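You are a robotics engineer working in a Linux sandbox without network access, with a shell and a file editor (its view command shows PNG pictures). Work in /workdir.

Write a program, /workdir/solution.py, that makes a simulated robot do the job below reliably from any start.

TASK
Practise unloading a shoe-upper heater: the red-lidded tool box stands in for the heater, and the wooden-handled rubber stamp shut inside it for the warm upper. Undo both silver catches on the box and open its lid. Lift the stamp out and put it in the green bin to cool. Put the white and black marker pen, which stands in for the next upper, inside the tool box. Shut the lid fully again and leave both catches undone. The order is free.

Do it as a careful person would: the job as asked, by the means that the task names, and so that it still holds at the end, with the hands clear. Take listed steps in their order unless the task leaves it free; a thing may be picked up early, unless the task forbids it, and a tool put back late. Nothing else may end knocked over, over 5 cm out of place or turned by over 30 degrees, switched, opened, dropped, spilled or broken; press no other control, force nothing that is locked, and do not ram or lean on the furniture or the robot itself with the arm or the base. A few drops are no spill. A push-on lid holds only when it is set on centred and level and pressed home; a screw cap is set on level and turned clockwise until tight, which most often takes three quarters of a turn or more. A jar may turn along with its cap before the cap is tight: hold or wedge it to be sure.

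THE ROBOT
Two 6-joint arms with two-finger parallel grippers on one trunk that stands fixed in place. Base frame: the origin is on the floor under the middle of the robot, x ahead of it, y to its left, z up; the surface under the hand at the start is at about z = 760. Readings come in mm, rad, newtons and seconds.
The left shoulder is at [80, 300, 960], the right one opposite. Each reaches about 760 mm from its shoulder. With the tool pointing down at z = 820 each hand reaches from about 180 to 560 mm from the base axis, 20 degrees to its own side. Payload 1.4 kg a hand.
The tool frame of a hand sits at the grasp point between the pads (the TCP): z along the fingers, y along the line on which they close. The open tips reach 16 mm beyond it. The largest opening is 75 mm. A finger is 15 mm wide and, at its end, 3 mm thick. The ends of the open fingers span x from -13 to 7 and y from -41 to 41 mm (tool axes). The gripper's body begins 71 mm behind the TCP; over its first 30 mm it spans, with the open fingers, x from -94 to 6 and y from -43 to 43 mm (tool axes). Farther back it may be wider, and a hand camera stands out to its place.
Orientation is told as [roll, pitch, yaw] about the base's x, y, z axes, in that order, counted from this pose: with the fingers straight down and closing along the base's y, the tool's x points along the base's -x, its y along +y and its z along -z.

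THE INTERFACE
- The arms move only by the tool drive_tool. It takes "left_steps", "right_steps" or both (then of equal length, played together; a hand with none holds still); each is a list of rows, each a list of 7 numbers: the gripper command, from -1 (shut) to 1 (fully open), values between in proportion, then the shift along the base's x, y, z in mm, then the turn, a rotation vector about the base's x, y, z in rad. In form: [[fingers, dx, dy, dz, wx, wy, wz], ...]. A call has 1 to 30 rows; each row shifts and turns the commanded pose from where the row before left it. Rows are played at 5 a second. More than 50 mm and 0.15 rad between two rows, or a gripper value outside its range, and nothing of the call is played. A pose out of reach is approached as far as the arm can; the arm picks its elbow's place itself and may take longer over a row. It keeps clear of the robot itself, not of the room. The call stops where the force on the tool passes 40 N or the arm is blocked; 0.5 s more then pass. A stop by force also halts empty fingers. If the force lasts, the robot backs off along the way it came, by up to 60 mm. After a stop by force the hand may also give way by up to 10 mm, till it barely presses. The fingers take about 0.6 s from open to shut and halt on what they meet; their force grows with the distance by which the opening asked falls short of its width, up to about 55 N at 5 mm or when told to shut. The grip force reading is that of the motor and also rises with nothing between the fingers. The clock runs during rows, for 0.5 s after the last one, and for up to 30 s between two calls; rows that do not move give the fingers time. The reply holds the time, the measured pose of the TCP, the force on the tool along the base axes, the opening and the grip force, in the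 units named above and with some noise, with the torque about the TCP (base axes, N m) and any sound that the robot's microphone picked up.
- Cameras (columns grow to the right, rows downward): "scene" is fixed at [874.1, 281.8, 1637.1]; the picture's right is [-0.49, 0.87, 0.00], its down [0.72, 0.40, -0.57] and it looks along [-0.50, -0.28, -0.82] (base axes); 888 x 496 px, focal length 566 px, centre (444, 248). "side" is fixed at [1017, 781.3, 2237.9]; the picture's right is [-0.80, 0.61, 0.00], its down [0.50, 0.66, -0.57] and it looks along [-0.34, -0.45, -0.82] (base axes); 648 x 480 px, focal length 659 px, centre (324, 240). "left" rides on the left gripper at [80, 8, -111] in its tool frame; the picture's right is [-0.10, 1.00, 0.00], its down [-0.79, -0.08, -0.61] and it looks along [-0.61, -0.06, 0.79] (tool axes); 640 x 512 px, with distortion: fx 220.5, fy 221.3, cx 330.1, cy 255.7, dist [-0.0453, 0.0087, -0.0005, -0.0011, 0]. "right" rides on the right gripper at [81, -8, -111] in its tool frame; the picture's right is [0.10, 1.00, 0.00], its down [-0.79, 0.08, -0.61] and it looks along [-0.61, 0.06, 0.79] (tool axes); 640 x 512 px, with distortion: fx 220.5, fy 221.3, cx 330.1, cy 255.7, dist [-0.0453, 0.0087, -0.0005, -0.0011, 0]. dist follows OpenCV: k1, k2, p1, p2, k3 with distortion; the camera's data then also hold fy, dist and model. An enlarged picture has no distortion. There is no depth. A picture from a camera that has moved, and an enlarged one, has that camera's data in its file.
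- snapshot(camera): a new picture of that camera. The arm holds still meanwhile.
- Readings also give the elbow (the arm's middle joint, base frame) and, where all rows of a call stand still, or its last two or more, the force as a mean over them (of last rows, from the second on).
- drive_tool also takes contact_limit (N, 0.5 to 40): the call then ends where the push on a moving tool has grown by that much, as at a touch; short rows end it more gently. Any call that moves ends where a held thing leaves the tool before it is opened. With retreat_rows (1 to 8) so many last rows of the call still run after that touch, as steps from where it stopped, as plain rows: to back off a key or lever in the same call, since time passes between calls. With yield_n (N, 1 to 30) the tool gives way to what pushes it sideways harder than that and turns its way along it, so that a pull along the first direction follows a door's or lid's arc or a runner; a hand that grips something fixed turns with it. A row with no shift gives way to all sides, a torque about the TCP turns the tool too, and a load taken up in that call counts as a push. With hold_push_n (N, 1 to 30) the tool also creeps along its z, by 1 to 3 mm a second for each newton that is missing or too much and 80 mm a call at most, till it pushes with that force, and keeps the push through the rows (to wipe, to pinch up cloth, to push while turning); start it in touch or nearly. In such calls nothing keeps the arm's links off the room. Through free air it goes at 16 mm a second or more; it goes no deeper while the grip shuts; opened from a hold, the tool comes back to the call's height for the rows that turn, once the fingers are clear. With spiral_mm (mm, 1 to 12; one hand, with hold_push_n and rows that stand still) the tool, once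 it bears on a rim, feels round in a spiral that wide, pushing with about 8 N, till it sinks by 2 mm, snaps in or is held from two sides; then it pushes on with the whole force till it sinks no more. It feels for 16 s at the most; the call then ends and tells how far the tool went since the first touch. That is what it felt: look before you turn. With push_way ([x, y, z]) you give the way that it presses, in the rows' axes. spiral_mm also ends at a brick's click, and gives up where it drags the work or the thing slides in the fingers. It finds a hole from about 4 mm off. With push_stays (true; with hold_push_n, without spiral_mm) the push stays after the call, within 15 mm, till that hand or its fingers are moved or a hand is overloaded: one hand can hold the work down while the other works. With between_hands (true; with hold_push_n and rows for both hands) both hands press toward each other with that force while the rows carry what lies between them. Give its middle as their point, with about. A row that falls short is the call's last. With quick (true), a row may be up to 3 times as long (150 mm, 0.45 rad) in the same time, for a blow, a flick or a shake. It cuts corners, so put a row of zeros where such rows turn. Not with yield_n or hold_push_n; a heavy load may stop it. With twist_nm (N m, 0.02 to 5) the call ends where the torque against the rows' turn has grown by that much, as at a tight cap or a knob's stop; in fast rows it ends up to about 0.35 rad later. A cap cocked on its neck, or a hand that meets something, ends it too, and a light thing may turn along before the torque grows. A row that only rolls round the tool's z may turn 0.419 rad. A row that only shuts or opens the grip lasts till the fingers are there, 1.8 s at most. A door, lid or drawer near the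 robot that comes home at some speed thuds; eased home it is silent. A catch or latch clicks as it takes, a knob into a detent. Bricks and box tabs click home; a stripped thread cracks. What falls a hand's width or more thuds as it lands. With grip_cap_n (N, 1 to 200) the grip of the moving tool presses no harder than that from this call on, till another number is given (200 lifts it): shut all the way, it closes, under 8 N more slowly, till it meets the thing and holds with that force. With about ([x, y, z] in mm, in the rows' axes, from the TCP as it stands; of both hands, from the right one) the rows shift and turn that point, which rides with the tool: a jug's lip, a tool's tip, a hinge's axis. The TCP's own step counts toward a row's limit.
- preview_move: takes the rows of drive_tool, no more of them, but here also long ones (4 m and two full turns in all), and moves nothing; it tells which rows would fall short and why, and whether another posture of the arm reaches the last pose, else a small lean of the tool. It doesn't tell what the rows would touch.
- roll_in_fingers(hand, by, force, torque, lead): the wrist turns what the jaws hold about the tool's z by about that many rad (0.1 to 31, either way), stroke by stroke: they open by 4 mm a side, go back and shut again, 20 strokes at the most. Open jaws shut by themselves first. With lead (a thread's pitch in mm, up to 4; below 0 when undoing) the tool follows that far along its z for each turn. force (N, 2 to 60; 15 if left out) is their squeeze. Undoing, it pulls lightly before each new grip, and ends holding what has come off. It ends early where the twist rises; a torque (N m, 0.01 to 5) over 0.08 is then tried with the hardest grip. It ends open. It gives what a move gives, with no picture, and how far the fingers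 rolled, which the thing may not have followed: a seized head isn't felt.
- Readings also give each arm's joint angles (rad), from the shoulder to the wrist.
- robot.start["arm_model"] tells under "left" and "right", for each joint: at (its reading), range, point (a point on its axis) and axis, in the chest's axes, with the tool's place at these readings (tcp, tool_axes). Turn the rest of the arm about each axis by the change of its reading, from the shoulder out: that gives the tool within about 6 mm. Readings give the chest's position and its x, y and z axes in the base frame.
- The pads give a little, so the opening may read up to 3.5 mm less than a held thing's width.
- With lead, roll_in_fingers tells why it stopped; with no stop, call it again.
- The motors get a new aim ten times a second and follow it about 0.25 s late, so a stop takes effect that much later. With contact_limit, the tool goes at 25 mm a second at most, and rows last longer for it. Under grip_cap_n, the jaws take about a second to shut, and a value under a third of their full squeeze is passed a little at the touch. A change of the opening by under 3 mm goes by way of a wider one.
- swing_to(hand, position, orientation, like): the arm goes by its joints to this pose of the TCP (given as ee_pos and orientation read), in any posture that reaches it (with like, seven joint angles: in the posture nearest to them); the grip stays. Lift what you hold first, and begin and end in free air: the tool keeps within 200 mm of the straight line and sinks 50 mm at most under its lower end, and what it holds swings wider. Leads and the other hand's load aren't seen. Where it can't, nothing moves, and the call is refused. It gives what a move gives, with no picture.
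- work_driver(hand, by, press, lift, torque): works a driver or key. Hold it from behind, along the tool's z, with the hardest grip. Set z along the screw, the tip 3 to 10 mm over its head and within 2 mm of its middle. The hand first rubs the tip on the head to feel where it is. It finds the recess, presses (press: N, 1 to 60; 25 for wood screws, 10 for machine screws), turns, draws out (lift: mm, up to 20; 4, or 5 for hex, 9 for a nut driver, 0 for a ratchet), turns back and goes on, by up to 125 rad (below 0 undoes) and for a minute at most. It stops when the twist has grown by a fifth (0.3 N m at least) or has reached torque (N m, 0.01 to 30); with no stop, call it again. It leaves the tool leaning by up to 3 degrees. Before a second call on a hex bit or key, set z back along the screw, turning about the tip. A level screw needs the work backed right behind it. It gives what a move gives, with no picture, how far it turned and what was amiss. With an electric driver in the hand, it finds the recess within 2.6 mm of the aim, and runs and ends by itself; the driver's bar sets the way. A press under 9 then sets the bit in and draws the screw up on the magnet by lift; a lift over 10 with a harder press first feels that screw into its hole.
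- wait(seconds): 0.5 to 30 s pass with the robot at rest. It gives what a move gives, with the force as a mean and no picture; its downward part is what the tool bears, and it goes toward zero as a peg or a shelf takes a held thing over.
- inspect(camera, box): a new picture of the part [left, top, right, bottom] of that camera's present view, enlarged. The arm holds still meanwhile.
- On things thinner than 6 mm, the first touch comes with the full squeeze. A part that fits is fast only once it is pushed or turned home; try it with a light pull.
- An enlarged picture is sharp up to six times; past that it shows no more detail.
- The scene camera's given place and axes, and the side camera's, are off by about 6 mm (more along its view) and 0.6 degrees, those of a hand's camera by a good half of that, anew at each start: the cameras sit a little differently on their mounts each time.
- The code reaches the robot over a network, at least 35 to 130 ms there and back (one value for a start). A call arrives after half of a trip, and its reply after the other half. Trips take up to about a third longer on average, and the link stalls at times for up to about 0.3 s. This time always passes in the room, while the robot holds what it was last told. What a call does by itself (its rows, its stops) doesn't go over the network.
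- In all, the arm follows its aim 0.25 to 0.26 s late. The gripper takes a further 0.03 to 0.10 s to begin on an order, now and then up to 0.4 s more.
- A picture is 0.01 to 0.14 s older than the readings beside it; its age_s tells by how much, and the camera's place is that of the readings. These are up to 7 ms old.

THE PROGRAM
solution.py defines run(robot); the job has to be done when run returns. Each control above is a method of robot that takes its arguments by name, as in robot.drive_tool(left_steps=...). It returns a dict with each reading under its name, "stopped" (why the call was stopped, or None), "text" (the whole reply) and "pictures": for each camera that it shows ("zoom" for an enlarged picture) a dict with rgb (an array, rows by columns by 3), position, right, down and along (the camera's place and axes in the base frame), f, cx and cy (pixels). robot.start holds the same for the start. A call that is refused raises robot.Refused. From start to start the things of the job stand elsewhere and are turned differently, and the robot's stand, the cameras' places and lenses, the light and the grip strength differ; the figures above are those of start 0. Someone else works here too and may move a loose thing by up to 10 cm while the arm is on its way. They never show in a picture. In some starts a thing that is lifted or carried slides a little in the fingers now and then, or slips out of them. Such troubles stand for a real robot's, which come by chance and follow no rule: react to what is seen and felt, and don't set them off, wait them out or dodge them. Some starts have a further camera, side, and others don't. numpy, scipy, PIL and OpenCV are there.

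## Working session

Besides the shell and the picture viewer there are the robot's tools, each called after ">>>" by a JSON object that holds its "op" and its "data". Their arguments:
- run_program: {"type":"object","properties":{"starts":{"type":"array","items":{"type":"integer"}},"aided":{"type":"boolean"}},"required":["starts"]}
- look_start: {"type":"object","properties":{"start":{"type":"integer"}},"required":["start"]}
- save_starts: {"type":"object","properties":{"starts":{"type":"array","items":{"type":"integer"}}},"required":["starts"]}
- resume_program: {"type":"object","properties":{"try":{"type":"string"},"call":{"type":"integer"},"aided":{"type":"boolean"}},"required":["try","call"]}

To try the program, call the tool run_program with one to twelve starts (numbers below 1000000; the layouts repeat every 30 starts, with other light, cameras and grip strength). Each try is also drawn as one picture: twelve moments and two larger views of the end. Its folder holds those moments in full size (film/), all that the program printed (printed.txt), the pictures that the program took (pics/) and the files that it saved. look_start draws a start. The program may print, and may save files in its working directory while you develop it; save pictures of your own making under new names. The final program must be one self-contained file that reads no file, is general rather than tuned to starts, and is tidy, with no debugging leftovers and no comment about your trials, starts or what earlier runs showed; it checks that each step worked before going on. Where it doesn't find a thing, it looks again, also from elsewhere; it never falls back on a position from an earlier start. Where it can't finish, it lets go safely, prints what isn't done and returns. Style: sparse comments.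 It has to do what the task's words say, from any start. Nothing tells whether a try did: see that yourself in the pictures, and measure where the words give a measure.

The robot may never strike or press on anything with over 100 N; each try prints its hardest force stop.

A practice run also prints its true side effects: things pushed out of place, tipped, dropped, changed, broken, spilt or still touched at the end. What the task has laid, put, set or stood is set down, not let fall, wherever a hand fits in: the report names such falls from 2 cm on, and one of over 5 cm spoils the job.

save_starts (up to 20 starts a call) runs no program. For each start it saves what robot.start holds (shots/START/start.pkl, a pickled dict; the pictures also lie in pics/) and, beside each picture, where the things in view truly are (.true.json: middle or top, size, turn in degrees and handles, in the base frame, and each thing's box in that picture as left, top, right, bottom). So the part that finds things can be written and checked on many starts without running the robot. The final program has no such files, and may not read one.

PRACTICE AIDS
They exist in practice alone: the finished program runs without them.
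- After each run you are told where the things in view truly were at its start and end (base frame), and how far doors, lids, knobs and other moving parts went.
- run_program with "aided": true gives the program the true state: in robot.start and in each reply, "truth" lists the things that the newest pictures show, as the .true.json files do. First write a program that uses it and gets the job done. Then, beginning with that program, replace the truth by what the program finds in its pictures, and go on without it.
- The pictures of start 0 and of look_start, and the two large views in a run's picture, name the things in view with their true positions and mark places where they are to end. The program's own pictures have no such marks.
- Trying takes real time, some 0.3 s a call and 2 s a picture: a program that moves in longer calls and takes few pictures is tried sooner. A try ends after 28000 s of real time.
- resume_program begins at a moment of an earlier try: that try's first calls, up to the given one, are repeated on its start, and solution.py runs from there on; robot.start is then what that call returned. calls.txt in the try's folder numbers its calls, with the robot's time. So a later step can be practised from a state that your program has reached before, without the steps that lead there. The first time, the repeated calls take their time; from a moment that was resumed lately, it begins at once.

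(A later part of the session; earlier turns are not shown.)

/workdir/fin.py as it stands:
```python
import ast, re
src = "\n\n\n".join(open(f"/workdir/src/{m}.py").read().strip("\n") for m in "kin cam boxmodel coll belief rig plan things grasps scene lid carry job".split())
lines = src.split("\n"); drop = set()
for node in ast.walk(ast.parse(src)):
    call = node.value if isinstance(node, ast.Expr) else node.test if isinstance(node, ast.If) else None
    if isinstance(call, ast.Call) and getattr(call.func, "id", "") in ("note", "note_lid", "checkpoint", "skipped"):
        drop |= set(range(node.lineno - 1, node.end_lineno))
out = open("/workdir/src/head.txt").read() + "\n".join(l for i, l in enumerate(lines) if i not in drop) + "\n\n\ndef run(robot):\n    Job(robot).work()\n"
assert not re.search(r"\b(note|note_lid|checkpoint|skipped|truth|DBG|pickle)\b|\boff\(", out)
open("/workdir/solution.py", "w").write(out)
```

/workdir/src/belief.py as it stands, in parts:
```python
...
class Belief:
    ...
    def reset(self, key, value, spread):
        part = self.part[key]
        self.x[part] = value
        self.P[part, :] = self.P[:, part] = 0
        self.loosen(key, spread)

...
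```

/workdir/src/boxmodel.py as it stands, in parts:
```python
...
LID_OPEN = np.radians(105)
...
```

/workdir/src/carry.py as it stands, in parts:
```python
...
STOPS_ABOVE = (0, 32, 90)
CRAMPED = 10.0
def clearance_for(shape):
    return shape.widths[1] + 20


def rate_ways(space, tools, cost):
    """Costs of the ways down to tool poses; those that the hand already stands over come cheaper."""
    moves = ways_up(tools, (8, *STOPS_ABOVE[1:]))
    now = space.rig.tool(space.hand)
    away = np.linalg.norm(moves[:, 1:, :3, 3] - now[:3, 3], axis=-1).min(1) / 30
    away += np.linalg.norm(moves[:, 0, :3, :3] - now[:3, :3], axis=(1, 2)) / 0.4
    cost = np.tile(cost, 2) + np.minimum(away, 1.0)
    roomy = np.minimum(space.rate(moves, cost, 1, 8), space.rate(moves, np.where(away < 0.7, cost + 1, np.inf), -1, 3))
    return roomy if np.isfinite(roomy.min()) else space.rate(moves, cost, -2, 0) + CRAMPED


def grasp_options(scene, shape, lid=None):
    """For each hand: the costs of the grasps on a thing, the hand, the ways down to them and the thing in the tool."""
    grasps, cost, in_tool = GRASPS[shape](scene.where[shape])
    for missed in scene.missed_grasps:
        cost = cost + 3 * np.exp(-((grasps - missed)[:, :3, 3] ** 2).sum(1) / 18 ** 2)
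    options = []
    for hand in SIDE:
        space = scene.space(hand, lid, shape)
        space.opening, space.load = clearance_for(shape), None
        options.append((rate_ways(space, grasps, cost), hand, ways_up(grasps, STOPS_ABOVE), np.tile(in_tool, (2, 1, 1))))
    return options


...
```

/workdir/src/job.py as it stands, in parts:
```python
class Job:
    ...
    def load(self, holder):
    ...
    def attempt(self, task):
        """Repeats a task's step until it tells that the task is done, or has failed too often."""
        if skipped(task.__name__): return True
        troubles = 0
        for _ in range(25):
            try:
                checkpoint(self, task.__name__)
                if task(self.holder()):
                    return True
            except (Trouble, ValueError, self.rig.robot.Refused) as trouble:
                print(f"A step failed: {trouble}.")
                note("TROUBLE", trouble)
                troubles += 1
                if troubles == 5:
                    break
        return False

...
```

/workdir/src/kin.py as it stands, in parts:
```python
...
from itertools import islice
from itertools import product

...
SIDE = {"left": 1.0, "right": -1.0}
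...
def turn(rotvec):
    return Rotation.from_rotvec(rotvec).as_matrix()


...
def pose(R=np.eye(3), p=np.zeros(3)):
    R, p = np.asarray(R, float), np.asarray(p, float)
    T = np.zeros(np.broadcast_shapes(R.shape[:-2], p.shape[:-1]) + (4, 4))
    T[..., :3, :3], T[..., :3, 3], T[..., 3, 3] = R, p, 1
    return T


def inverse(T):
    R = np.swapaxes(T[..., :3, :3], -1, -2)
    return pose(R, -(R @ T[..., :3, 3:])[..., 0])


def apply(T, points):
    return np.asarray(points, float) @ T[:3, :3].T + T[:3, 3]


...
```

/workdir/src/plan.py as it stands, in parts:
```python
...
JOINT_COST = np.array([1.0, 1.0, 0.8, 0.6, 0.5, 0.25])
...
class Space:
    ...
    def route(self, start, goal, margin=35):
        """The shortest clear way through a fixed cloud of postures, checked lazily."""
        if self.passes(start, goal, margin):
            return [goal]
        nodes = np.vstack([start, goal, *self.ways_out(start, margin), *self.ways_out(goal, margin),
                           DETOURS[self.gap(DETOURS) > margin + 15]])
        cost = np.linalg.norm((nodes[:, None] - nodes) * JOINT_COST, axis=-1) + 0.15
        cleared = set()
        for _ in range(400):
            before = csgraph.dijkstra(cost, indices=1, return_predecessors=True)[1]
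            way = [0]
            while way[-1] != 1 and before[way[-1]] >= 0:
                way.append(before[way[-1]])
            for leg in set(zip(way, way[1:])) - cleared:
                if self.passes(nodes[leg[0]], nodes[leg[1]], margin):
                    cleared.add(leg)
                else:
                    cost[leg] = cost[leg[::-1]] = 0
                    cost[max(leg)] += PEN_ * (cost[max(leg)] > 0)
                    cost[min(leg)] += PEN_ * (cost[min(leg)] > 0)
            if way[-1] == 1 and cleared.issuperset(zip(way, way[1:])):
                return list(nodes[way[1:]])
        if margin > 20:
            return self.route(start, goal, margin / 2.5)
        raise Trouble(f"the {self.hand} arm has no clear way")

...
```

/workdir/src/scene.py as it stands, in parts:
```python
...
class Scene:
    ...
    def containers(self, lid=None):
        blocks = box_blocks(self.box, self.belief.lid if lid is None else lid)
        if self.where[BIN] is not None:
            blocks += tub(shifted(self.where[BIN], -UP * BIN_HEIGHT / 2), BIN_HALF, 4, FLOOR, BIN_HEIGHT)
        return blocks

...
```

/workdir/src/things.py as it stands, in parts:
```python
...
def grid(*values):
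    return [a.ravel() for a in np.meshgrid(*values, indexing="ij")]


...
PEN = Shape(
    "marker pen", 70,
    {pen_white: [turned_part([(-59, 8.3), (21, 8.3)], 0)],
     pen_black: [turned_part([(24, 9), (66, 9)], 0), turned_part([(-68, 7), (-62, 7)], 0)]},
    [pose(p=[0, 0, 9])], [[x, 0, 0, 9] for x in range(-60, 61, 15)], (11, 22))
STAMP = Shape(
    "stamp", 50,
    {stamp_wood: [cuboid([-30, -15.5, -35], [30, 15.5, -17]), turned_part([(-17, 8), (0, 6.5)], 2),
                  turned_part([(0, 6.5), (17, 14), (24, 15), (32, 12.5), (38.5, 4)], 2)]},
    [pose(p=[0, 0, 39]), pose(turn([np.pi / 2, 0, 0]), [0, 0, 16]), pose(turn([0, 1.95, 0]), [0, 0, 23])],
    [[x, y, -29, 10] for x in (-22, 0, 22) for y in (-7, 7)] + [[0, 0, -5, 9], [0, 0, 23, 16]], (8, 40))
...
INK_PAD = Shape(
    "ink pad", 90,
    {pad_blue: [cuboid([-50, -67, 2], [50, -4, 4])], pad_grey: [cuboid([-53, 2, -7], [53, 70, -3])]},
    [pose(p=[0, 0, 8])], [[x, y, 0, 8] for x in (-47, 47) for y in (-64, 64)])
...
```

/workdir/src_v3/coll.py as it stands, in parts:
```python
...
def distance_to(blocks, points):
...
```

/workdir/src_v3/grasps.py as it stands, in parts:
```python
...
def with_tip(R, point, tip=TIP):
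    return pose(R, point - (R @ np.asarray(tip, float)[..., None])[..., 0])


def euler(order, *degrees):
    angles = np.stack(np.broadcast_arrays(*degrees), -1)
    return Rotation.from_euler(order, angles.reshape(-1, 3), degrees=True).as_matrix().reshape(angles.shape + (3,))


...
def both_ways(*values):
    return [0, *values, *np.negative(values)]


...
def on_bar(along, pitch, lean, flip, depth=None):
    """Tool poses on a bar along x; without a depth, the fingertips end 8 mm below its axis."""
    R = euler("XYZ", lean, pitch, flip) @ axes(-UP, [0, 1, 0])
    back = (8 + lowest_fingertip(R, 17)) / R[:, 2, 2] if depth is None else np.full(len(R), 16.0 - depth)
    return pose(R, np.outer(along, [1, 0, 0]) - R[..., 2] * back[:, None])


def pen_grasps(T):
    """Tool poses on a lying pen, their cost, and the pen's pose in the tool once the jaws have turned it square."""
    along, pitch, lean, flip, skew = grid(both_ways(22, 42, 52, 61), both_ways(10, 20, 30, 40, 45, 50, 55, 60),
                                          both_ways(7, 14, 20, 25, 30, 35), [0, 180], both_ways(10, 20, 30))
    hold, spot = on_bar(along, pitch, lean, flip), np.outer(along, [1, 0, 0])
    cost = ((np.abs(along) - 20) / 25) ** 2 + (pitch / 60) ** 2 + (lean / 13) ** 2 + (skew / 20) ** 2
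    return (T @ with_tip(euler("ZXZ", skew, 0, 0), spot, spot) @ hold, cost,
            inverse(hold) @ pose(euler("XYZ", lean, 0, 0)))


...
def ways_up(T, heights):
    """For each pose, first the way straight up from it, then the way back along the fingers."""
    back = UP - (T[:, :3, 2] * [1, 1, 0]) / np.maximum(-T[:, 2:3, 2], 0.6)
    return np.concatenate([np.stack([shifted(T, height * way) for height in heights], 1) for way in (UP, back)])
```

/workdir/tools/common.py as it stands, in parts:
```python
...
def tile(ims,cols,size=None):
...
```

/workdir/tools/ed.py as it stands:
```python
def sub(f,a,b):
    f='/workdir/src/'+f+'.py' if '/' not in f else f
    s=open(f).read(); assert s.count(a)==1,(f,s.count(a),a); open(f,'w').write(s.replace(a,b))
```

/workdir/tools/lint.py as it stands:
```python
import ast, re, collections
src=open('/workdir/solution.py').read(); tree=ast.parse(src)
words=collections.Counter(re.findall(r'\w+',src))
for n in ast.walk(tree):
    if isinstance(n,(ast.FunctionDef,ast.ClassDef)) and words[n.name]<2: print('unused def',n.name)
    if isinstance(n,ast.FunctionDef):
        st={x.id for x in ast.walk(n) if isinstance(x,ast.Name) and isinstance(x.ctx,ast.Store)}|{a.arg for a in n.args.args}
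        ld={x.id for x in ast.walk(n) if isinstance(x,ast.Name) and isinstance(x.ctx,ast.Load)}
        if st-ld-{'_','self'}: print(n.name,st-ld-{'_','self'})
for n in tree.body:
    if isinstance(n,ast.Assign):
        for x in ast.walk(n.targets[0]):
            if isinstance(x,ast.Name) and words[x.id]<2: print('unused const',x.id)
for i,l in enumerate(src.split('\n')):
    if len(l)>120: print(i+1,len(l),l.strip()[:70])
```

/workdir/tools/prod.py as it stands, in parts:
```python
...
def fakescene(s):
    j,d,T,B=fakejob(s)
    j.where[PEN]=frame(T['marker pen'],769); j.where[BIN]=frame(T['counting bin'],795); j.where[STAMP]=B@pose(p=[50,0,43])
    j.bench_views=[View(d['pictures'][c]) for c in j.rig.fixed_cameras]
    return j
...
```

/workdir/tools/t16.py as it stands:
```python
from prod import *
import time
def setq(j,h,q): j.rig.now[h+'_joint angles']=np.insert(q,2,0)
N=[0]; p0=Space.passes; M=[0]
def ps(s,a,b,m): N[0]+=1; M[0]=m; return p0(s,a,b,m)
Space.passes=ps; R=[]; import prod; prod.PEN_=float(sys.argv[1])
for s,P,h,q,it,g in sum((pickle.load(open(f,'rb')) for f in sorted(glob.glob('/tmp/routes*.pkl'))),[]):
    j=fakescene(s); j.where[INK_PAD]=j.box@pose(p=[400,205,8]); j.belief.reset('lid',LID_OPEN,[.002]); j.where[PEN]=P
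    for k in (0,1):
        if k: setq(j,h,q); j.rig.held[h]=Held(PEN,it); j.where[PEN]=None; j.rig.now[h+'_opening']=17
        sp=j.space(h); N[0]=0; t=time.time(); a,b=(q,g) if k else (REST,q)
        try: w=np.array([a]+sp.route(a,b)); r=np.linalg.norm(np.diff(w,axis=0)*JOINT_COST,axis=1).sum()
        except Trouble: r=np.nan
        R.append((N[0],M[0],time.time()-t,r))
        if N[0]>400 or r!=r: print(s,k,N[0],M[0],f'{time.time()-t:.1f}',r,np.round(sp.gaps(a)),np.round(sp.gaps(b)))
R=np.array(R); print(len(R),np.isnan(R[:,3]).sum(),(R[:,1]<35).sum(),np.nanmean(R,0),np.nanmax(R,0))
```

```bash
cd /workdir/tools; sed -i '/^from itertools import islice$/d; s/^from itertools import product/from itertools import islice, product/' ../src/kin.py; cat > e3.py <<'E'
from ed import *
sub('plan','''* JOINT_COST, axis=-1) + 0.15''','''* JOINT_COST, axis=-1) ** POW_ + 0.15''')
E
python3 e3.py; sed -i 's/prod.PEN_=float(sys.argv\[1\])/prod.PEN_=float(sys.argv[1]); prod.POW_=float(sys.argv[2])/' t16.py; for p in 1.5 2 3; do (OMP_NUM_THREADS=1 python3 t16.py 0.0 $p > /tmp/a1 & OMP_NUM_THREADS=1 python3 t16.py 0.1 $p > /tmp/a2; wait); tail -qn 1 /tmp/a1 /tmp/a2; done; python3 - <<'E'
from prod import *
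R=sum((pickle.load(open(f,'rb')) for f in sorted(glob.glob('/tmp/routes*.pkl'))),[])
print(np.percentile([r[3] for r in R],[0,25,50,75,100],axis=0)); print(np.percentile([r[5] for r in R],[0,25,50,75,100],axis=0))
E
```

```text
228 6 14 [145.67  33.71   0.43   1.36] [1102.     35.      3.42    2.17]
228 0 2 [129.53  34.82   0.37   1.44] [1241.     35.      3.77    2.45]
228 3 5 [110.11  34.54   0.32   1.4 ] [1082.     35.      3.36    2.39]
228 0 2 [101.86  34.82   0.27   1.45] [1153.     35.      3.25    2.7 ]
228 0 1 [81.39 34.91  0.24  1.47] [899.    35.     2.79   2.67]
228 0 0 [72.07 35.    0.2   1.51] [701.    35.     1.91   2.8 ]
[[-0.34 -0.11  0.85 -0.25  0.9  -1.22]
 [-0.12  0.25  1.74  0.12  1.   -0.83]
 [-0.04  0.38  1.95  0.23  1.12 -0.48]
 [ 0.06  0.51  2.12  0.36  1.28 -0.04]
 [ 0.31  0.99  2.55  0.82  1.85  0.83]]
[[ 0.2   0.12  1.3  -0.39  0.89  0.25]
 [ 0.35  0.31  1.61  0.17  0.99  0.44]
 [ 0.43  0.39  1.7   0.28  1.07  0.54]
 [ 0.54  0.45  1.83  0.51  1.15  0.8 ]
 [ 0.62  0.66  1.99  0.88  1.55  1.25]]
```

```bash
cd /workdir/tools; cat > e3.py <<'E'
from ed import *
sub('plan','** POW_ + 0.15','** 3 + 0.15')
sub('plan','''                    cost[leg] = cost[leg[::-1]] = 0
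                    cost[max(leg)] += PEN_ * (cost[max(leg)] > 0)
                    cost[min(leg)] += PEN_ * (cost[min(leg)] > 0)
''','''                    cost[leg] = cost[leg[::-1]] = np.inf
                    cost[list(leg)] += 0.1
''')
sub('plan','"""The shortest clear way through a fixed cloud of postures, checked lazily."""','"""A clear way in short legs through a fixed cloud of postures, checked lazily."""')
sub('grasps','''    along, pitch, lean, flip, skew = grid(both_ways(22, 42, 52, 61), both_ways(10, 20, 30, 40, 45, 50, 55, 60),
                                          both_ways(7, 14, 20, 25, 30, 35), [0, 180], both_ways(10, 20, 30))
    hold, spot = on_bar(along, pitch, lean, flip), np.outer(along, [1, 0, 0])
    cost = ((np.abs(along) - 20) / 25) ** 2 + (pitch / 60) ** 2 + (lean / 13) ** 2 + (skew / 20) ** 2
    return (T @ with_tip(euler("ZXZ", skew, 0, 0), spot, spot) @ hold, cost,
            inverse(hold) @ pose(euler("XYZ", lean, 0, 0)))
''','''    misfits = np.array([(skew, 0) for skew in both_ways(10, 20, 30)] + [(0, aside) for aside in (-15, -8, 8, 15)])
    along, pitch, lean, flip, k = grid(both_ways(22, 42, 52, 61), both_ways(10, 20, 30, 40, 45, 50, 55, 60),
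                                       both_ways(7, 14, 20, 25, 30, 35), [0, 180], np.arange(len(misfits)))
    skew, aside = misfits[k].T
    hold, spot = on_bar(along, pitch, lean, flip), np.outer(along, [1, 0, 0])
    cost = np.square([(np.abs(along) - 20) / 25, pitch / 60, lean / 13, skew / 20, aside / 5]).sum(0)
    return (T @ with_tip(euler("ZXZ", skew, 0, 0), np.c_[along, aside, 0 * k], spot) @ hold, cost,
            inverse(hold) @ pose(euler("XYZ", lean, 0, 0)))
''')
sub('carry','''    cost = np.tile(cost, 2) + np.minimum(away, 1.0)
''','''    cost = np.resize(cost, len(moves)) + np.minimum(away, 1.0)
''')
sub('carry','''    options = []
    for hand in SIDE:
        space = scene.space(hand, lid, shape)
        space.opening, space.load = clearance_for(shape), None
        options.append((rate_ways(space, grasps, cost), hand, ways_up(grasps, STOPS_ABOVE), np.tile(in_tool, (2, 1, 1))))
''','''    ways, options = ways_up(grasps, STOPS_ABOVE), []
    lifted = apply(scene.where[shape], shape.balls[::2, :3]) + (ways[:, 2:] - ways[:, :1])[..., :3, 3]
    cost = np.tile(cost, 2) + np.maximum(30 - distance_to(scene.containers(lid), lifted).min(1), 0) / 10
    for hand in SIDE:
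        space = scene.space(hand, lid, shape)
        space.opening, space.load = clearance_for(shape), None
        options.append((rate_ways(space, grasps, cost), hand, ways, np.tile(in_tool, (2, 1, 1))))
''')
sub('job','troubles == 5','troubles == 6')
E
python3 e3.py; python3 t16.py 0 0 | tail -1
cat > t17.py <<'E'
from prod import *
import time
for s in (0,2,13):
  for x,y,a in [(335,205,90),(331,180,90),(326,200,90),(400,123,0),(380,118,0),(268,170,0),(465,205,90),(160,114,0),(210,20,90),(0,-90,0),(180,0,90),(100,84,0)]:
    j=fakescene(s); B=j.box; j.where[INK_PAD]=B@pose(p=[400,205,8]); j.where[PEN]=B@pose(turn([0,0,np.radians(a)]),[x,y,9+4*(abs(x)<200 and abs(y)<104)]); j.belief.reset('lid',LID_OPEN*(y!=114),[.002]); j.where[STAMP]=None
    t=time.time(); o=grasp_options(j,PEN); c=[round(k[0].min(),1) for k in o]
    print(s,x,y,a,c,[int(k[0].argmin()%11) for k in o],f'{time.time()-t:.1f}s')
E
python3 t17.py
```

```text
228 0 0 [72.07 35.    0.2   1.51] [701.   35.    2.    2.8]
0 335 205 90 [np.float64(inf), np.float64(4.0)] [0, 0] 2.3s
0 331 180 90 [np.float64(inf), np.float64(3.2)] [0, 4] 2.3s
0 326 200 90 [np.float64(inf), np.float64(4.6)] [0, 4] 2.4s
0 400 123 0 [np.float64(11.4), np.float64(3.2)] [3, 0] 1.6s
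0 380 118 0 [np.float64(12.6), np.float64(3.3)] [2, 0] 1.6s
0 268 170 0 [np.float64(inf), np.float64(1.1)] [0, 0] 1.0s
0 465 205 90 [np.float64(inf), np.float64(3.2)] [0, 0] 1.4s
0 160 114 0 [np.float64(inf), np.float64(8.5)] [0, 4] 3.2s
0 210 20 90 [np.float64(inf), np.float64(30.0)] [0, 7] 12.8s
0 0 -90 0 [np.float64(inf), np.float64(26.0)] [0, 10] 10.3s
0 180 0 90 [np.float64(inf), np.float64(inf)] [0, 0] 12.8s
0 100 84 0 [np.float64(11.7), np.float64(17.7)] [8, 7] 3.1s
2 335 205 90 [np.float64(5.6), np.float64(4.1)] [0, 0] 1.9s
2 331 180 90 [np.float64(4.3), np.float64(3.1)] [4, 0] 1.6s
2 326 200 90 [np.float64(5.5), np.float64(4.6)] [0, 4] 2.1s
2 400 123 0 [np.float64(6.0), np.float64(3.1)] [0, 0] 1.5s
2 380 118 0 [np.float64(5.4), np.float64(2.6)] [1, 1] 1.2s
2 268 170 0 [np.float64(9.2), np.float64(1.1)] [6, 0] 1.0s
2 465 205 90 [np.float64(21.4), np.float64(3.2)] [0, 0] 1.7s
2 160 114 0 [np.float64(24.9), np.float64(5.2)] [10, 1] 2.5s
2 210 20 90 [np.float64(26.1), np.float64(12.7)] [7, 8] 7.8s
2 0 -90 0 [np.float64(inf), np.float64(26.0)] [0, 10] 10.3s
2 180 0 90 [np.float64(inf), np.float64(inf)] [0, 0] 12.4s
2 100 84 0 [np.float64(11.7), np.float64(17.5)] [8, 7] 3.8s
13 335 205 90 [np.float64(6.7), np.float64(4.0)] [1, 0] 1.7s
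13 331 180 90 [np.float64(5.4), np.float64(3.0)] [1, 4] 1.5s
13 326 200 90 [np.float64(6.2), np.float64(4.4)] [1, 4] 2.1s
13 400 123 0 [np.float64(8.8), np.float64(3.5)] [3, 1] 1.9s
13 380 118 0 [np.float64(10.5), np.float64(2.6)] [3, 1] 1.8s
13 268 170 0 [np.float64(15.3), np.float64(1.1)] [5, 0] 1.2s
13 465 205 90 [np.float64(inf), np.float64(3.9)] [0, 4] 1.8s
13 160 114 0 [np.float64(inf), np.float64(5.2)] [0, 1] 4.2s
13 210 20 90 [np.float64(15.1), np.float64(14.4)] [7, 7] 7.1s
13 0 -90 0 [np.float64(inf), np.float64(16.9)] [0, 10] 10.3s
13 180 0 90 [np.float64(inf), np.float64(inf)] [0, 0] 14.1s
13 100 84 0 [np.float64(11.7), np.float64(15.1)] [8, 7] 4.2s
```

```bash
cd /workdir/tools; cat > t18.py <<'E'
from prod import *
for s in range(30):
    j=fakescene(s); B=j.box; j.where[INK_PAD]=B@pose(p=[400,205,8])
    c0,c1=[min(o[0].min() for o in grasp_options(j,PEN,l)) for l in (0,LID_OPEN)]
    print(s,apply(inverse(B),j.where[PEN][:3,3])[:2].round(),f'{c0:.1f} {c1:.1f}','direct' if c1<min(c0+2,CRAMPED) else 'slide' if c0>CRAMPED else 'lay')
E
python3 t18.py; cd ..; python3 tools/lint.py; cat src/lid.py
```

```text
0 [187. 152.] 2.7 4.4 direct
1 [145. 162.] 2.3 10.5 lay
2 [165. 160.] 2.3 5.6 lay
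3 [251. 176.] 1.0 2.2 direct
4 [294. 102.] 6.1 6.1 direct
5 [310.  87.] 1.3 1.3 direct
6 [402.  50.] 1.0 1.0 direct
7 [208. 164.] 1.9 2.6 direct
8 [228. 183.] 2.2 3.4 direct
9 [327.  84.] 1.0 1.0 direct
10 [156. 195.] 1.1 5.7 lay
11 [269. 147.] 1.0 1.5 direct
12 [223. 142.] 2.2 2.2 direct
13 [193. 193.] 1.0 3.1 lay
14 [211. 207.] 1.5 2.6 direct
15 [218. 187.] 2.2 3.1 direct
16 [260. 194.] 1.4 2.1 direct
17 [273. 164.] 1.0 1.4 direct
18 [172. 214.] 2.0 7.0 lay
19 [187. 206.] 1.9 4.4 lay
20 [247. 181.] 1.8 2.6 direct
21 [257. 173.] 1.0 1.5 direct
22 [219. 199.] 1.6 2.4 direct
23 [281. 142.] 1.0 1.9 direct
24 [233. 187.] 1.1 2.0 direct
25 [293. 153.] 1.2 1.3 direct
26 [291.  22.] 1.5 1.4 direct
27 [142. 170.] inf inf slide
28 [195. 225.] 2.6 5.9 lay
29 [206. 172.] 1.5 2.8 direct
pen_white {'on_bench'}
stamp_wood {'cell'}
bin_green {'on_bench', 'cell'}
checkpoint0 {'r'}
unused def restore
unused def run
look_round {'holder'}
close_box {'holder'}
stand_clear {'holder'}
keep {'s'}
unused def __getattr__
302 123 redness(outer) * ramp(outer[..., 0] - inner[..., 0], 5, 15) * ramp(inn
561 168 note(f"   fit n={fit.count} share={fit.share:.2f} surprise={surprise:.
917 121 """parts: convex pieces by colour; rests: the poses in which it can li
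996 128 return self.weight * sum(cv2.mean(e, mask)[0] * cv2.countNonZero(mask)
1023 128 scores.append(sum(cv2.filter2D(e, -1, np.float32(mask - 0.6 * fringe(m
1059 139 note(f"   {shape.name} {T[:3, 3]} match {match:.2f} share {share:.2f}"
1152 123 POSTURES = np.random.default_rng(2).uniform([-0.4, -0.4, 0.6, -1.3, 0.
1292 126 for sight in sorted(BENCH_SIGHTS + MORE_SIGHTS, key=lambda sight: np.l
1336 130 points = apply(self.box @ lid_pose(angle), np.stack(grid(np.arange(-17
1385 122 k, hand = cheapest([(scene.space(hand).rate(scene.box @ moves, cost + 
1438 125 for angle, depths, opening, tilt in ((widest, (-25, 28), 45, None), (6
1463 121 self.rig.glide(self.hand, self.pose(angle, depth, opening, tilt), 8, s
1634 121 options.append((rate_ways(space, grasps, cost), hand, ways_up(grasps, 
1687 146 note("   grasp", hand, k, in_tool[k, :3, 3], "z", ways[k, 0, :3, 2] @ 
1742 126 k, _, ways = cheapest([destination(scene, hand, held, carried)], f"the
1743 183 note("   place", apply(inverse(scene.box) @ ways[k, 0], held.in_tool[:
1781 121 cost = (along / 40) ** 2 + ((np.abs(lean) - 90) / 40) ** 2 + np.where(
1798 133 note("handover", [v[k[n]] for v in (along, pitch, lean, flip, room.rou
1834 122 k, hand = cheapest([(scene.space(hand).rate(moves, cost), hand) for ha
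2008 152 DBG['views'].append(dict(n=DBG['n'], camera=camera, T=view.T.copy(), b
2009 132 q={h: rig.joints(h) for h in SIDE}, op={h: rig.opening(h) for h in SID
2034 127 if t: s += f" err {T[:3, 3] - t['centre']} yaw {(np.degrees(np.arctan2
2040 132 a = np.radians(T['tool box']['yaw']); p = np.array(T['tool box lid']['
2041 153 s += f" true {p} {T['tool box']['yaw']} " + str([T[n]['now'] for n in 
2046 149 T = inverse(st.scene.box) @ rig.tool(h); tip = apply(T, [0, -np.sign(T
2047 210 note('@', tag, 'tip', tip, 'depth', st.depth(), f'a {np.degrees(np.arc
2059 192 scene={k: v for k, v in sc.__dict__.items() if k not in ('rig', 'belie
2060 164 rig={k: v for k, v in rig.__dict__.items() if k not in ('belief', 'rob
2063 149 if getattr(sc, 'bench_views', None) and not DBG.get('bv'): DBG['bv'] =
2067 134 r = Recorder(robot); r.start = dict(st['now'], pictures={c: None for c
2068 156 job.__dict__.update(st['job']); job.scene.__dict__.update(st['scene'])
LID_RADIUS, LID_BALANCE, LID_WEIGHT = 208.0, 70.0, 3.4


def cheapest(options, complaint):
    """Of (costs, ...) tuples, the one with the lowest cost, with that cost's index in place of the costs."""
    costs, *rest = min(options, key=lambda option: option[0].min())
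    note("   cheapest", complaint, [round(float(option[0].min()), 1) for option in options])
    if np.isinf(costs.min()):
        raise Trouble(complaint)
    return (costs.argmin(), *rest)


def catch_is_undone(scene, view, x):
    """A fastened catch shows bright against the dark body; in deep shade its tab still gleams against the lid."""
    def brightness(across, heights):
        points = np.stack(grid(x + np.array(across), [-104], heights), 1)
        return np.median(view.sample(view.project(apply(scene.box, points))).min(-1)) + 5

    plate, tab = (brightness([-8, -4, 0, 4, 8], heights) / brightness([-32, -28, 28, 32], heights)
                  for heights in (range(110, 120), range(134, 138)))
    note("catch", x, round(plate, 2), truth(scene), round(tab, 2))
    return x in scene.pressed_catches and plate < 1.35 and tab < 5.5


def undo_catch(scene, x):
    """Presses the catch's tab until it snaps out, then folds the catch down."""
    rig = scene.rig
    tilt, heading = grid([35, 45, 55, 65], np.arange(-30, 31, 10))
    stops = [[x, -150, 200], [x, -121, 158], [x, -121, 142], [x, -160, 160], [x, -127, 138], [x, -142, 104]]
    moves = with_tip(leaning(tilt, heading)[:, None], np.array(stops))
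    cost = np.abs(tilt - 45) / 20 + np.abs(heading) / 20
    k, hand = cheapest([(scene.space(hand).rate(scene.box @ moves, cost + 5 * (hand == "right")), hand) for hand in SIDE],
                       "a catch is out of reach")
    above, over, tab, aside, behind, down = moves[k]
    if catch_is_undone(scene, scene.come_to_box(hand, scene.box @ above), x):
        return
    rig.set_fingers(hand, 0, 10)
    for aim_y in (0, 3, -3, 5):
        rig.glide(hand, scene.box @ over)
        rig.look(hand)
        rig.settle(hand, scene.box @ shifted(over, [0, aim_y, 0]))
        pressed = scene.box @ shifted(tab, [0, aim_y, 0])
        rig.glide(hand, pressed, 6)
        with suppress(Trouble):  # the jolt of the snap can stop the arm
            for force in (3, 5, 6.5, 8, 10, 12):
                rig.track(hand, [pressed], scene.box[:3, :3] @ [0, -0.5 * (force - 3), -force])
                if apply(inverse(scene.box) @ rig.tool(hand), TIP)[1] < -135:
                    break
        note(f"snap {force}", apply(inverse(scene.box) @ rig.tool(hand), TIP))
        rig.aim_anew(hand)
        for T, step in ((aside, 20), (over, 20), (behind, 12), (down, 8), (above, 25)):
            rig.glide(hand, scene.box @ T, step)
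        scene.pressed_catches.add(x)
        scene.belief.loosen("box", [1, 1, 0.004])
        if catch_is_undone(scene, rig.look(hand), x):
            rig.set_fingers(hand, FULL_OPENING)
            return
    raise Trouble("a catch stays fastened")


def at_lid_edge(grip, angle, depth, opening, tilt=None):
    """The tool astride the lid's front wall, whose edge lies on the lower pad that far from its tip."""
    x, roll, low_heading, high_heading, high_tilt = grip
    if tilt is None:
        tilt = np.interp(angle, [4, 15, 45, 62, 72, 85], [72, 90, 92, 100, 100, 92])
        tilt = tilt + (high_tilt - 92) * ramp(angle, 85, 105)
    heading = low_heading + (high_heading - low_heading) * ramp(angle, 50, 105)
    R = euler("XZX", tilt - 90, heading, 0) @ leaning(90, 0, roll)
    pad = np.stack(np.broadcast_arrays(0, -np.sign(R[..., 2, 1]) * opening / 2, 16 - depth), -1)
    edge = np.stack(np.broadcast_arrays(x, HINGE[1] - LID_RADIUS, RIM_Z), -1)
    return with_tip(R, apply(lid_pose(np.radians(angle)), edge), pad)


class LidStroke:
    """One hand's way with the lid's edge round the hinge."""

    def __init__(self, scene, places, ends, low_tilt=None):
        self.scene, self.rig = scene, scene.rig
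        grips = np.array(grid(places, [90, -90], [-15, 0, 15, 30], np.arange(-20, 41, 10), [72, 80, 88]), float)
        x, roll, low_heading, high_heading, high_tilt = grips
        options = []
        for hand, widest in product(SIDE, ends):
            cost = ((x != 0) + (roll < 0) / 4 + (low_heading / 15) ** 2 + (high_heading / 30) ** 2
                    + ((high_heading - low_heading) / 30) ** 2 + (high_tilt - 72) / 30 + (105 - widest) / 7)
            for angle, depths, opening, tilt in ((widest, (-25, 28), 45, None), (62, (30,), 20, None), (30, (32,), 75, None),
                                                 (20, (20,), 75, low_tilt), (1, (-30, 10), 75, None)):
                space = scene.space(hand, np.radians(angle))
                space.opening = opening
                moves = np.stack([at_lid_edge(grips, angle, depth, opening, tilt) for depth in depths], 1)
                cost = cost + space.rate(scene.box @ moves, np.where(np.isinf(cost), np.inf, 0), arm_room=3) / 2
            options.append((cost, hand, widest))
        k, self.hand, self.widest = cheapest(options, "the lid is out of reach")
        self.grip, self.at_lip, self.felt = grips[:, k], abs(x[k]) < 35, np.zeros(3)
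        note("stroke", self.hand, self.grip)

    def pose(self, angle, depth, opening=FULL_OPENING, tilt=None, shift=(0, 0, 0)):
        return self.scene.box @ shifted(at_lid_edge(self.grip, angle, depth, opening, tilt), self.felt + shift)

    def astride(self, depth):
        return self.pose(105, depth, 45, shift=[0, 0, -14 if self.at_lip else -18.5])

    def bearing(self, angle, ahead):
        """The force that holds the lid, sloping that much toward the hinge."""
        a = np.radians(angle)
        moment = LID_WEIGHT * np.sin(np.radians(LID_BALANCE) - a)
        return self.scene.box[:3, :3] @ [0, ahead, 1] * moment / (np.cos(a) + ahead * np.sin(a))

    def carry(self, angle, depth, opening=FULL_OPENING, ahead=0.0, tilt=None, share=1.0):
        """Moves with the lid's edge resting on the lower pad."""
        self.rig.glide(self.hand, self.pose(angle, depth, opening, tilt), 8, share * self.bearing(angle, ahead), opening)
        note_lid(self, ("carry", angle, depth))

    def pinch(self, force):
        self.rig.set_fingers(self.hand, 0, force)
        note_lid(self, "pinch")
        if self.rig.opening(self.hand) < 0.5:
            raise Trouble("the fingers don't hold the lid")

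    def swing(self, angle, depth):
        """Moves with the lid's wall pinched. A pinch that thins as the wall turns in it stops a move, harmlessly."""
        for _ in range(4):
            with suppress(Slip):
                T = self.pose(angle, depth, self.rig.opening(self.hand))
                self.rig.glide(self.hand, T, 6, self.bearing(angle, np.tan(np.radians(angle))))
                note_lid(self, ("swing", angle, depth))
                return

    def lower_pad(self):
        """Points along the lower pad, a millimetre apart from its tip on, in the box's frame."""
        T = shifted(inverse(self.scene.box) @ self.rig.tool(self.hand), -self.felt)
        return apply(T, [0, -np.sign(T[2, 1]) * self.rig.opening(self.hand) / 2, 16] - np.outer(range(70), UP))

    def depth(self):
        """How far from its tip the lower pad meets the arc of the lid's edge."""
        return np.abs(np.linalg.norm((self.lower_pad() - HINGE)[:, 1:], axis=1) - LID_RADIUS).argmin()

    def lift(self):
        """Raises the lid by its lip and slips the lower pad in under its edge."""
        rig, hand = self.rig, self.hand
        rig.glide(hand, self.pose(0, 0, shift=[0, -23, -11]))
        rig.look(hand)
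        rig.settle(hand, self.pose(0, 0, shift=[0, -23, -11]))
        rig.glide(hand, self.pose(0, 0, shift=[0, -3, -10]), 6)
        inward = self.scene.box[:3, :3] @ [0, 1.3, 0]
        rig.track(hand, [self.pose(0, 0, shift=[0, 0, -9])], inward)
        rig.track(hand, [self.pose(0, 0, tilt=62, shift=[0, -1, z]) for z in (-6, -4, -2)],
                  inward + np.outer([0, 1.5, 3], UP))
        self.felt[1] = np.clip(self.lower_pad()[0, 1] + BOX_HALF[1] - 1, -3, 6)
        for angle, tilt in ((4, 63), (10, 80), (20, 90)):
            a = np.radians(angle)
            push = self.bearing(angle, np.tan(a)) + inward * np.cos(a) - 1.3 * UP * np.sin(a)
            rig.glide(hand, self.pose(angle, -1, tilt=tilt), 10, push)
            note_lid(self, ("lift", angle))
            if not -22 < (rig.tool(hand) - self.pose(angle, -1))[2, 3] < 11:
                rig.glide(hand, self.pose(0, 0, shift=[0, -45, 3.6 * angle - 14]), 15)
                raise Trouble("the lid doesn't come up with the finger")
        self.carry(32, 14, ahead=0.5)
        depth = self.depth()
        if depth < 9:
            for angle in (20, 10, 4, 2):
                self.carry(angle, depth, ahead=np.tan(np.radians(angle)) + 0.2)
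            self.ease_home(2, depth - 4)
            raise Trouble("the finger doesn't get past the lid's lip")

    def lay_back(self):
        """Pinches the lid's wall before it tips over, and takes it to its stop."""
        rig, hand, widest = self.rig, self.hand, self.widest
        for angle, opening, ahead in ((44, 58, 0.3), (54, 40, 0.1), (62, 24, 0)):
            self.carry(angle, np.clip(self.depth() + 2, 20, 40), opening, ahead)
        depth = np.clip(self.depth(), 26, 42)
        self.pinch(9)
        for angle in (72, 80, (80 + widest) / 2, widest):
            self.swing(angle, np.interp(angle, [80, 100], [depth, 28]))
        rig.set_fingers(hand, 50)
        rig.glide(hand, self.pose(widest, -50, 35), 20)

    def draw_over(self):
        """Pinches the open lid's wall and draws it over its balance."""
        rig, hand = self.rig, self.hand
        rig.look(hand)
        rig.set_fingers(hand, 45)
        rig.settle(hand, self.astride(-35), 3)
        rig.glide(hand, self.astride(25))
        self.pinch(25)
        for angle in (100, 94, 86):
            self.swing(angle, 23)
        self.pinch(10)
        for angle in (75, 64, 56, 50):
            self.swing(angle, 23)
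        rig.track(hand, [rig.tool(hand)], self.bearing(45, 0))
        rig.set_fingers(hand, FULL_OPENING)
        note_lid(self, "loose")

    def lower(self):
        """Lets the lid down on the lower pad, which only slides under the edge while it is steep."""
        scene = self.scene
        for angle, tilt in ((30, 75), (22, 56)):
            self.carry(angle, np.clip(self.depth(), 25, 65), tilt=tilt)
        self.carry(20, 24, tilt=55, ahead=0.2)
        scene.belief.reset("lid", np.radians(20), [0.05])
        scene.place_box({camera: self.rig.picture(camera) for camera in ("scene", self.hand)})
        note("half", np.degrees(scene.belief.lid), truth(scene))
        ajar = 2 if self.at_lip else 1.2
        for angle, depth, tilt in ((14, 12, 58), (6, 8, 65), (ajar, 5, 70)):
            self.carry(angle, depth, tilt=tilt)
        self.ease_home(ajar, -7)

    def ease_home(self, ajar, depth):
        """Draws the pad out, bit by bit, until it can sink past the rim."""
        rig, hand = self.rig, self.hand
        for out in (0, 7, 15, 25):
            self.carry(ajar, depth - out, tilt=70, share=0.8)
            way = poses_between(rig.tool(hand), self.pose(0, depth - out + 1, tilt=70, shift=-9 * UP), 1.3)
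            rig.track(hand, way, np.linspace(0.8 * self.bearing(ajar, 0), -0.7 * UP, len(way)))
            note_lid(self, "down")
            if rig.tool(hand)[2, 3] < way[-1, 2, 3] + 6:
                break
        rig.glide(hand, self.pose(0, -50))

    def leave(self):
        """Withdraws the hand if it is still at the lid, and looks how that stands."""
        rig, hand = self.rig, self.hand
        if self.depth():
            rig.set_fingers(hand, max(rig.asked[hand], 40))
            rig.glide(hand, rig.tool(hand) @ pose(p=-(self.depth() + 40) * UP))
        rig.set_fingers(hand, FULL_OPENING)
        self.scene.read_lid(hand)


def open_lid(scene):
    stroke = LidStroke(scene, [0], [101, 95, 88, 82])
    scene.come_to_box(stroke.hand, stroke.pose(0, 0, shift=[0, -38, 27]))
    try:
        stroke.lift()
        stroke.lay_back()
    finally:
        stroke.leave()
    if not scene.lid_is_open:
        raise Trouble("the lid didn't open")


def shut_lid(scene):
    stroke = LidStroke(scene, [0, 20, -20, 65, -65, 155, -155], [105], 55)
    scene.reach(stroke.hand, stroke.astride(-35))
    try:
        stroke.draw_over()
        stroke.lower()
    finally:
        stroke.leave()
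    if scene.lid_is_open:
        raise Trouble("the lid didn't shut")
```

```bash
cd /workdir; python3 fin.py; awk 'length>120{print FILENAME": "FNR": "$0}' solution.py; sed -n 60,164p src/boxmodel.py; cat src/head.txt
```

```text
solution.py: 308:         redness(outer) * ramp(outer[..., 0] - inner[..., 0], 5, 15) * ramp(inner[..., 0] / (outer[..., 0] + 1), 0.55, 0.7),
solution.py: 936:     """parts: convex pieces by colour; rests: the poses in which it can lie; balls: its bulk; widths: in a sound grip."""
solution.py: 1019:         return self.weight * sum(cv2.mean(e, mask)[0] * cv2.countNonZero(mask) for e, mask in zip(self.evidence, self.masks(T)))
solution.py: 1046:         scores.append(sum(cv2.filter2D(e, -1, np.float32(mask - 0.6 * fringe(mask, cell))) for e, mask in zip(evidence, masks)))
solution.py: 1176: POSTURES = np.random.default_rng(2).uniform([-0.4, -0.4, 0.6, -1.3, 0.7, -1.7], [1.1, 1.3, 2.6, 1.4, 2.4, 1.7], (60000, 6))
solution.py: 1314:         for sight in sorted(BENCH_SIGHTS + MORE_SIGHTS, key=lambda sight: np.linalg.norm(sight[2][:2] - self.lost_at[shape])):
solution.py: 1356:             points = apply(self.box @ lid_pose(angle), np.stack(grid(np.arange(-170, 171, 10), np.arange(-90, 50, 10), [155]), 1))
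solution.py: 1401:     k, hand = cheapest([(scene.space(hand).rate(scene.box @ moves, cost + 5 * (hand == "right")), hand) for hand in SIDE],
solution.py: 1453:             for angle, depths, opening, tilt in ((widest, (-25, 28), 45, None), (62, (30,), 20, None), (30, (32,), 75, None),
solution.py: 1477:         self.rig.glide(self.hand, self.pose(angle, depth, opening, tilt), 8, share * self.bearing(angle, ahead), opening)
solution.py: 1751:         k, _, ways = cheapest([destination(scene, hand, held, carried)], f"there is no way to set the {held.shape.name} down")
solution.py: 1788:     cost = (along / 40) ** 2 + ((np.abs(lean) - 90) / 40) ** 2 + np.where(room > 6, np.maximum(16 - room, 0) / 6, np.inf)
solution.py: 1839:     k, hand = cheapest([(scene.space(hand).rate(moves, cost), hand) for hand in SIDE], "the box's handle is out of reach")
    return (enter < leave) & (leave > 0) & (enter < beyond)


def box_edges(eye, angle):
    """The box's edges that show from eye, as segments with the inside on their left."""
    L = lid_pose(angle)
    lid_eye = apply(inverse(L), eye)
    handle = [-90, -15, 180], [90, 15, 215]
    a, b = outline_of(LID_SHELL, lid_eye, angle > 0.05)
    keep = ~crosses(lid_eye, a, *handle, 9) & ~crosses(lid_eye, a, [-45, -116, 121], [45, -104.5, 137], 9)
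    parts = [(apply(L, a[keep]), apply(L, b[keep]), LID_EDGE)]
    if lid_eye[2] > LID_TOP + 40:
        for pad in LID_PADS:
            keep = ~crosses(lid_eye, pad, *handle)
            parts.append((apply(L, pad[keep]), apply(L, np.roll(pad, -1, 0)[keep]), PAD_EDGE))
    a, b = outline_of(BODY_SHELL, eye, False)
    keep = ~crosses(lid_eye, apply(inverse(L), (a + b) / 2), [-203, -107, 121], [203, 107, 180])
    parts.append((a[keep], b[keep], BODY_EDGE))
    a, b = (np.vstack([part[k] for part in parts]) for k in (0, 1))
    kind = np.concatenate([np.full(len(part[0]), part[2]) for part in parts])
    middle = (a + b) / 2
    keep = (np.linalg.norm(b - a, axis=1) > 5) & ~crosses(eye, middle, [-186, -90, 3], [186, 90, 100])
    keep &= ~crosses(eye, middle, [-193, -101, 100], [193, 101, 121], 0.95)
    for x in CATCH_X:
        keep &= ~crosses(eye, middle, [x - 25, -132, 90], [x + 25, -104.5, 148], 9)
        for y in (-101, 101):
            keep &= ~crosses(eye, middle, [1.3 * x - 25, y - 7, -3], [1.3 * x + 25, y + 7, 110], 1.05)
    return a[keep], b[keep], kind[keep]


def match_edges(view, a, b, kind, reach):
    """Searches across segments, given in the camera's frame, for the edge that each should show."""
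    middle = view.pixels_of((a + b) / 2)
    along = unit(view.pixels_of(b) - view.pixels_of(a))
    outward = np.c_[-along[:, 1], along[:, 0]]
    steps = np.arange(-reach - 4, reach + 5)
    line = middle[:, None] + steps[:, None] * outward[:, None]
    rgb = sum(view.sample(line + k * along[:, None]) for k in (-1.5, 0, 1.5)) / 3
    inner, outer = (rgb[:, :-8] + rgb[:, 1:-7]) / 2, (rgb[:, 8:] + rgb[:, 7:-1]) / 2
    fits = np.choose(kind[:, None], [
        redness(inner) * (1 - redness(outer)),
        darkness(inner) * woodness(outer),
        redness(outer) * ramp(outer[..., 0] - inner[..., 0], 5, 15) * ramp(inner[..., 0] / (outer[..., 0] + 1), 0.55, 0.7),
        ramp(outer.max(-1) / (inner.max(-1) + 8), 1.0, 1.5) * ramp(np.ptp(inner, axis=-1), 45, 25)])
    slope = np.linalg.norm(rgb[:, 2:] - rgb[:, :-2], axis=-1)
    score = fits * slope[:, 3:-3] ** 0.5 * view.shows(line[:, 4:-4], 4) * np.exp(-(steps[4:-4] / reach) ** 2 / 2)
    score *= (slope[:, 3:-3] >= slope[:, 2:-4]) & (slope[:, 3:-3] >= slope[:, 4:-2])
    rows, best = np.arange(len(a)), score.argmax(1)
    left, peak, right = (slope[rows, best + k] for k in (2, 3, 4))
    offset = steps[best + 4] + np.clip((right - left) / np.maximum(4 * peak - 2 * left - 2 * right, 1e-3), -0.5, 0.5)
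    shown = view.shows(middle, 4) & (a[:, 2] > 20) & (b[:, 2] > 20)
    found = shown & (fits[rows, best] > 0.35) & (score[rows, best] > 0.6)
    return middle + offset[:, None] * outward, outward, found, shown


def nudge(x):
    return pose(turn(x[3:6]), x[:3])


def nudge_of(T):
    return np.r_[T[:3, 3], turn_of(T[:3, :3])]


def slopes(function, x, step=1e-4):
    value = function(x)
    return value, np.stack([(function(x + e) - value) / step for e in np.eye(len(x)) * step], 1)


Fit = namedtuple("Fit", "x information count share")


def fit_edges(view, edges, placed, prior, first_reach, guess=0.0):
    """Robust fit of parameters x, zero-mean with covariance prior, to the edges in a picture.

    edges(x) gives the model's segments, placed(x, points, kind) their place in the camera's frame.
    Returns x, its information matrix, the number of edges that fit and their share of those in view.
    """
    stiffness = np.linalg.inv(prior)
    x = np.zeros(len(prior)) + guess
    for reach in [r for r in (60, 45, 30, 20, 12, 8, 5, 4, 3) if r <= first_reach]:
        a, b, kind = edges(x)
        pixels, outward, found, shown = match_edges(view, placed(x, a, kind), placed(x, b, kind), kind, reach)
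        if found.sum() < 10:
            return Fit(x, 0 * prior, 0, 0.0)
        middle, kind, pixels, outward = (a + b)[found] / 2, kind[found], pixels[found], outward[found]
        for k in range(4):
            miss, J = slopes(lambda x: ((view.pixels_of(placed(x, middle, kind)) - pixels) * outward).sum(1), x)
            scale = max(reach / (2 + 1.5 * k), 0.7)
            weight = EDGE_WEIGHT[kind] / (1 + (miss / scale) ** 2) ** 2 / (4 * scale ** 2)
            information = J.T @ (J * weight[:, None])
            x = x - np.linalg.solve(information + stiffness, J.T @ (weight * miss) + stiffness @ x)
    good = int((np.abs(miss) < 1.5).sum())
    return Fit(x, information, good, good / shown.sum())


def best_fit(view, edges, placed, prior):
    """The best of several edge fits; more are tried while it is poor."""
    draws = np.random.default_rng(0).multivariate_normal(np.zeros(len(prior)), prior, 3)
    best = fit_edges(view, edges, placed, prior, 12)
    for reach, guess in [(45, 0.0), (30, None), *[(30, sign * draw) for draw in draws for sign in (1, -1)], (20, None)]:
        fit = fit_edges(view, edges, placed, prior, reach, best.x if guess is None else guess)
        best = max(best, fit, key=lambda fit: fit.count)
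        if best.share > 0.75:
            break
    return best
"""Swaps the stamp in the tool box for the marker pen.

The box's edges, fitted in every picture, calibrate both arms and all cameras against one another.
The other things are found by colour and shape, and each step is checked before the next is chosen.
Lengths are in mm, forces in N, poses are 4 x 4 matrices.
"""
```

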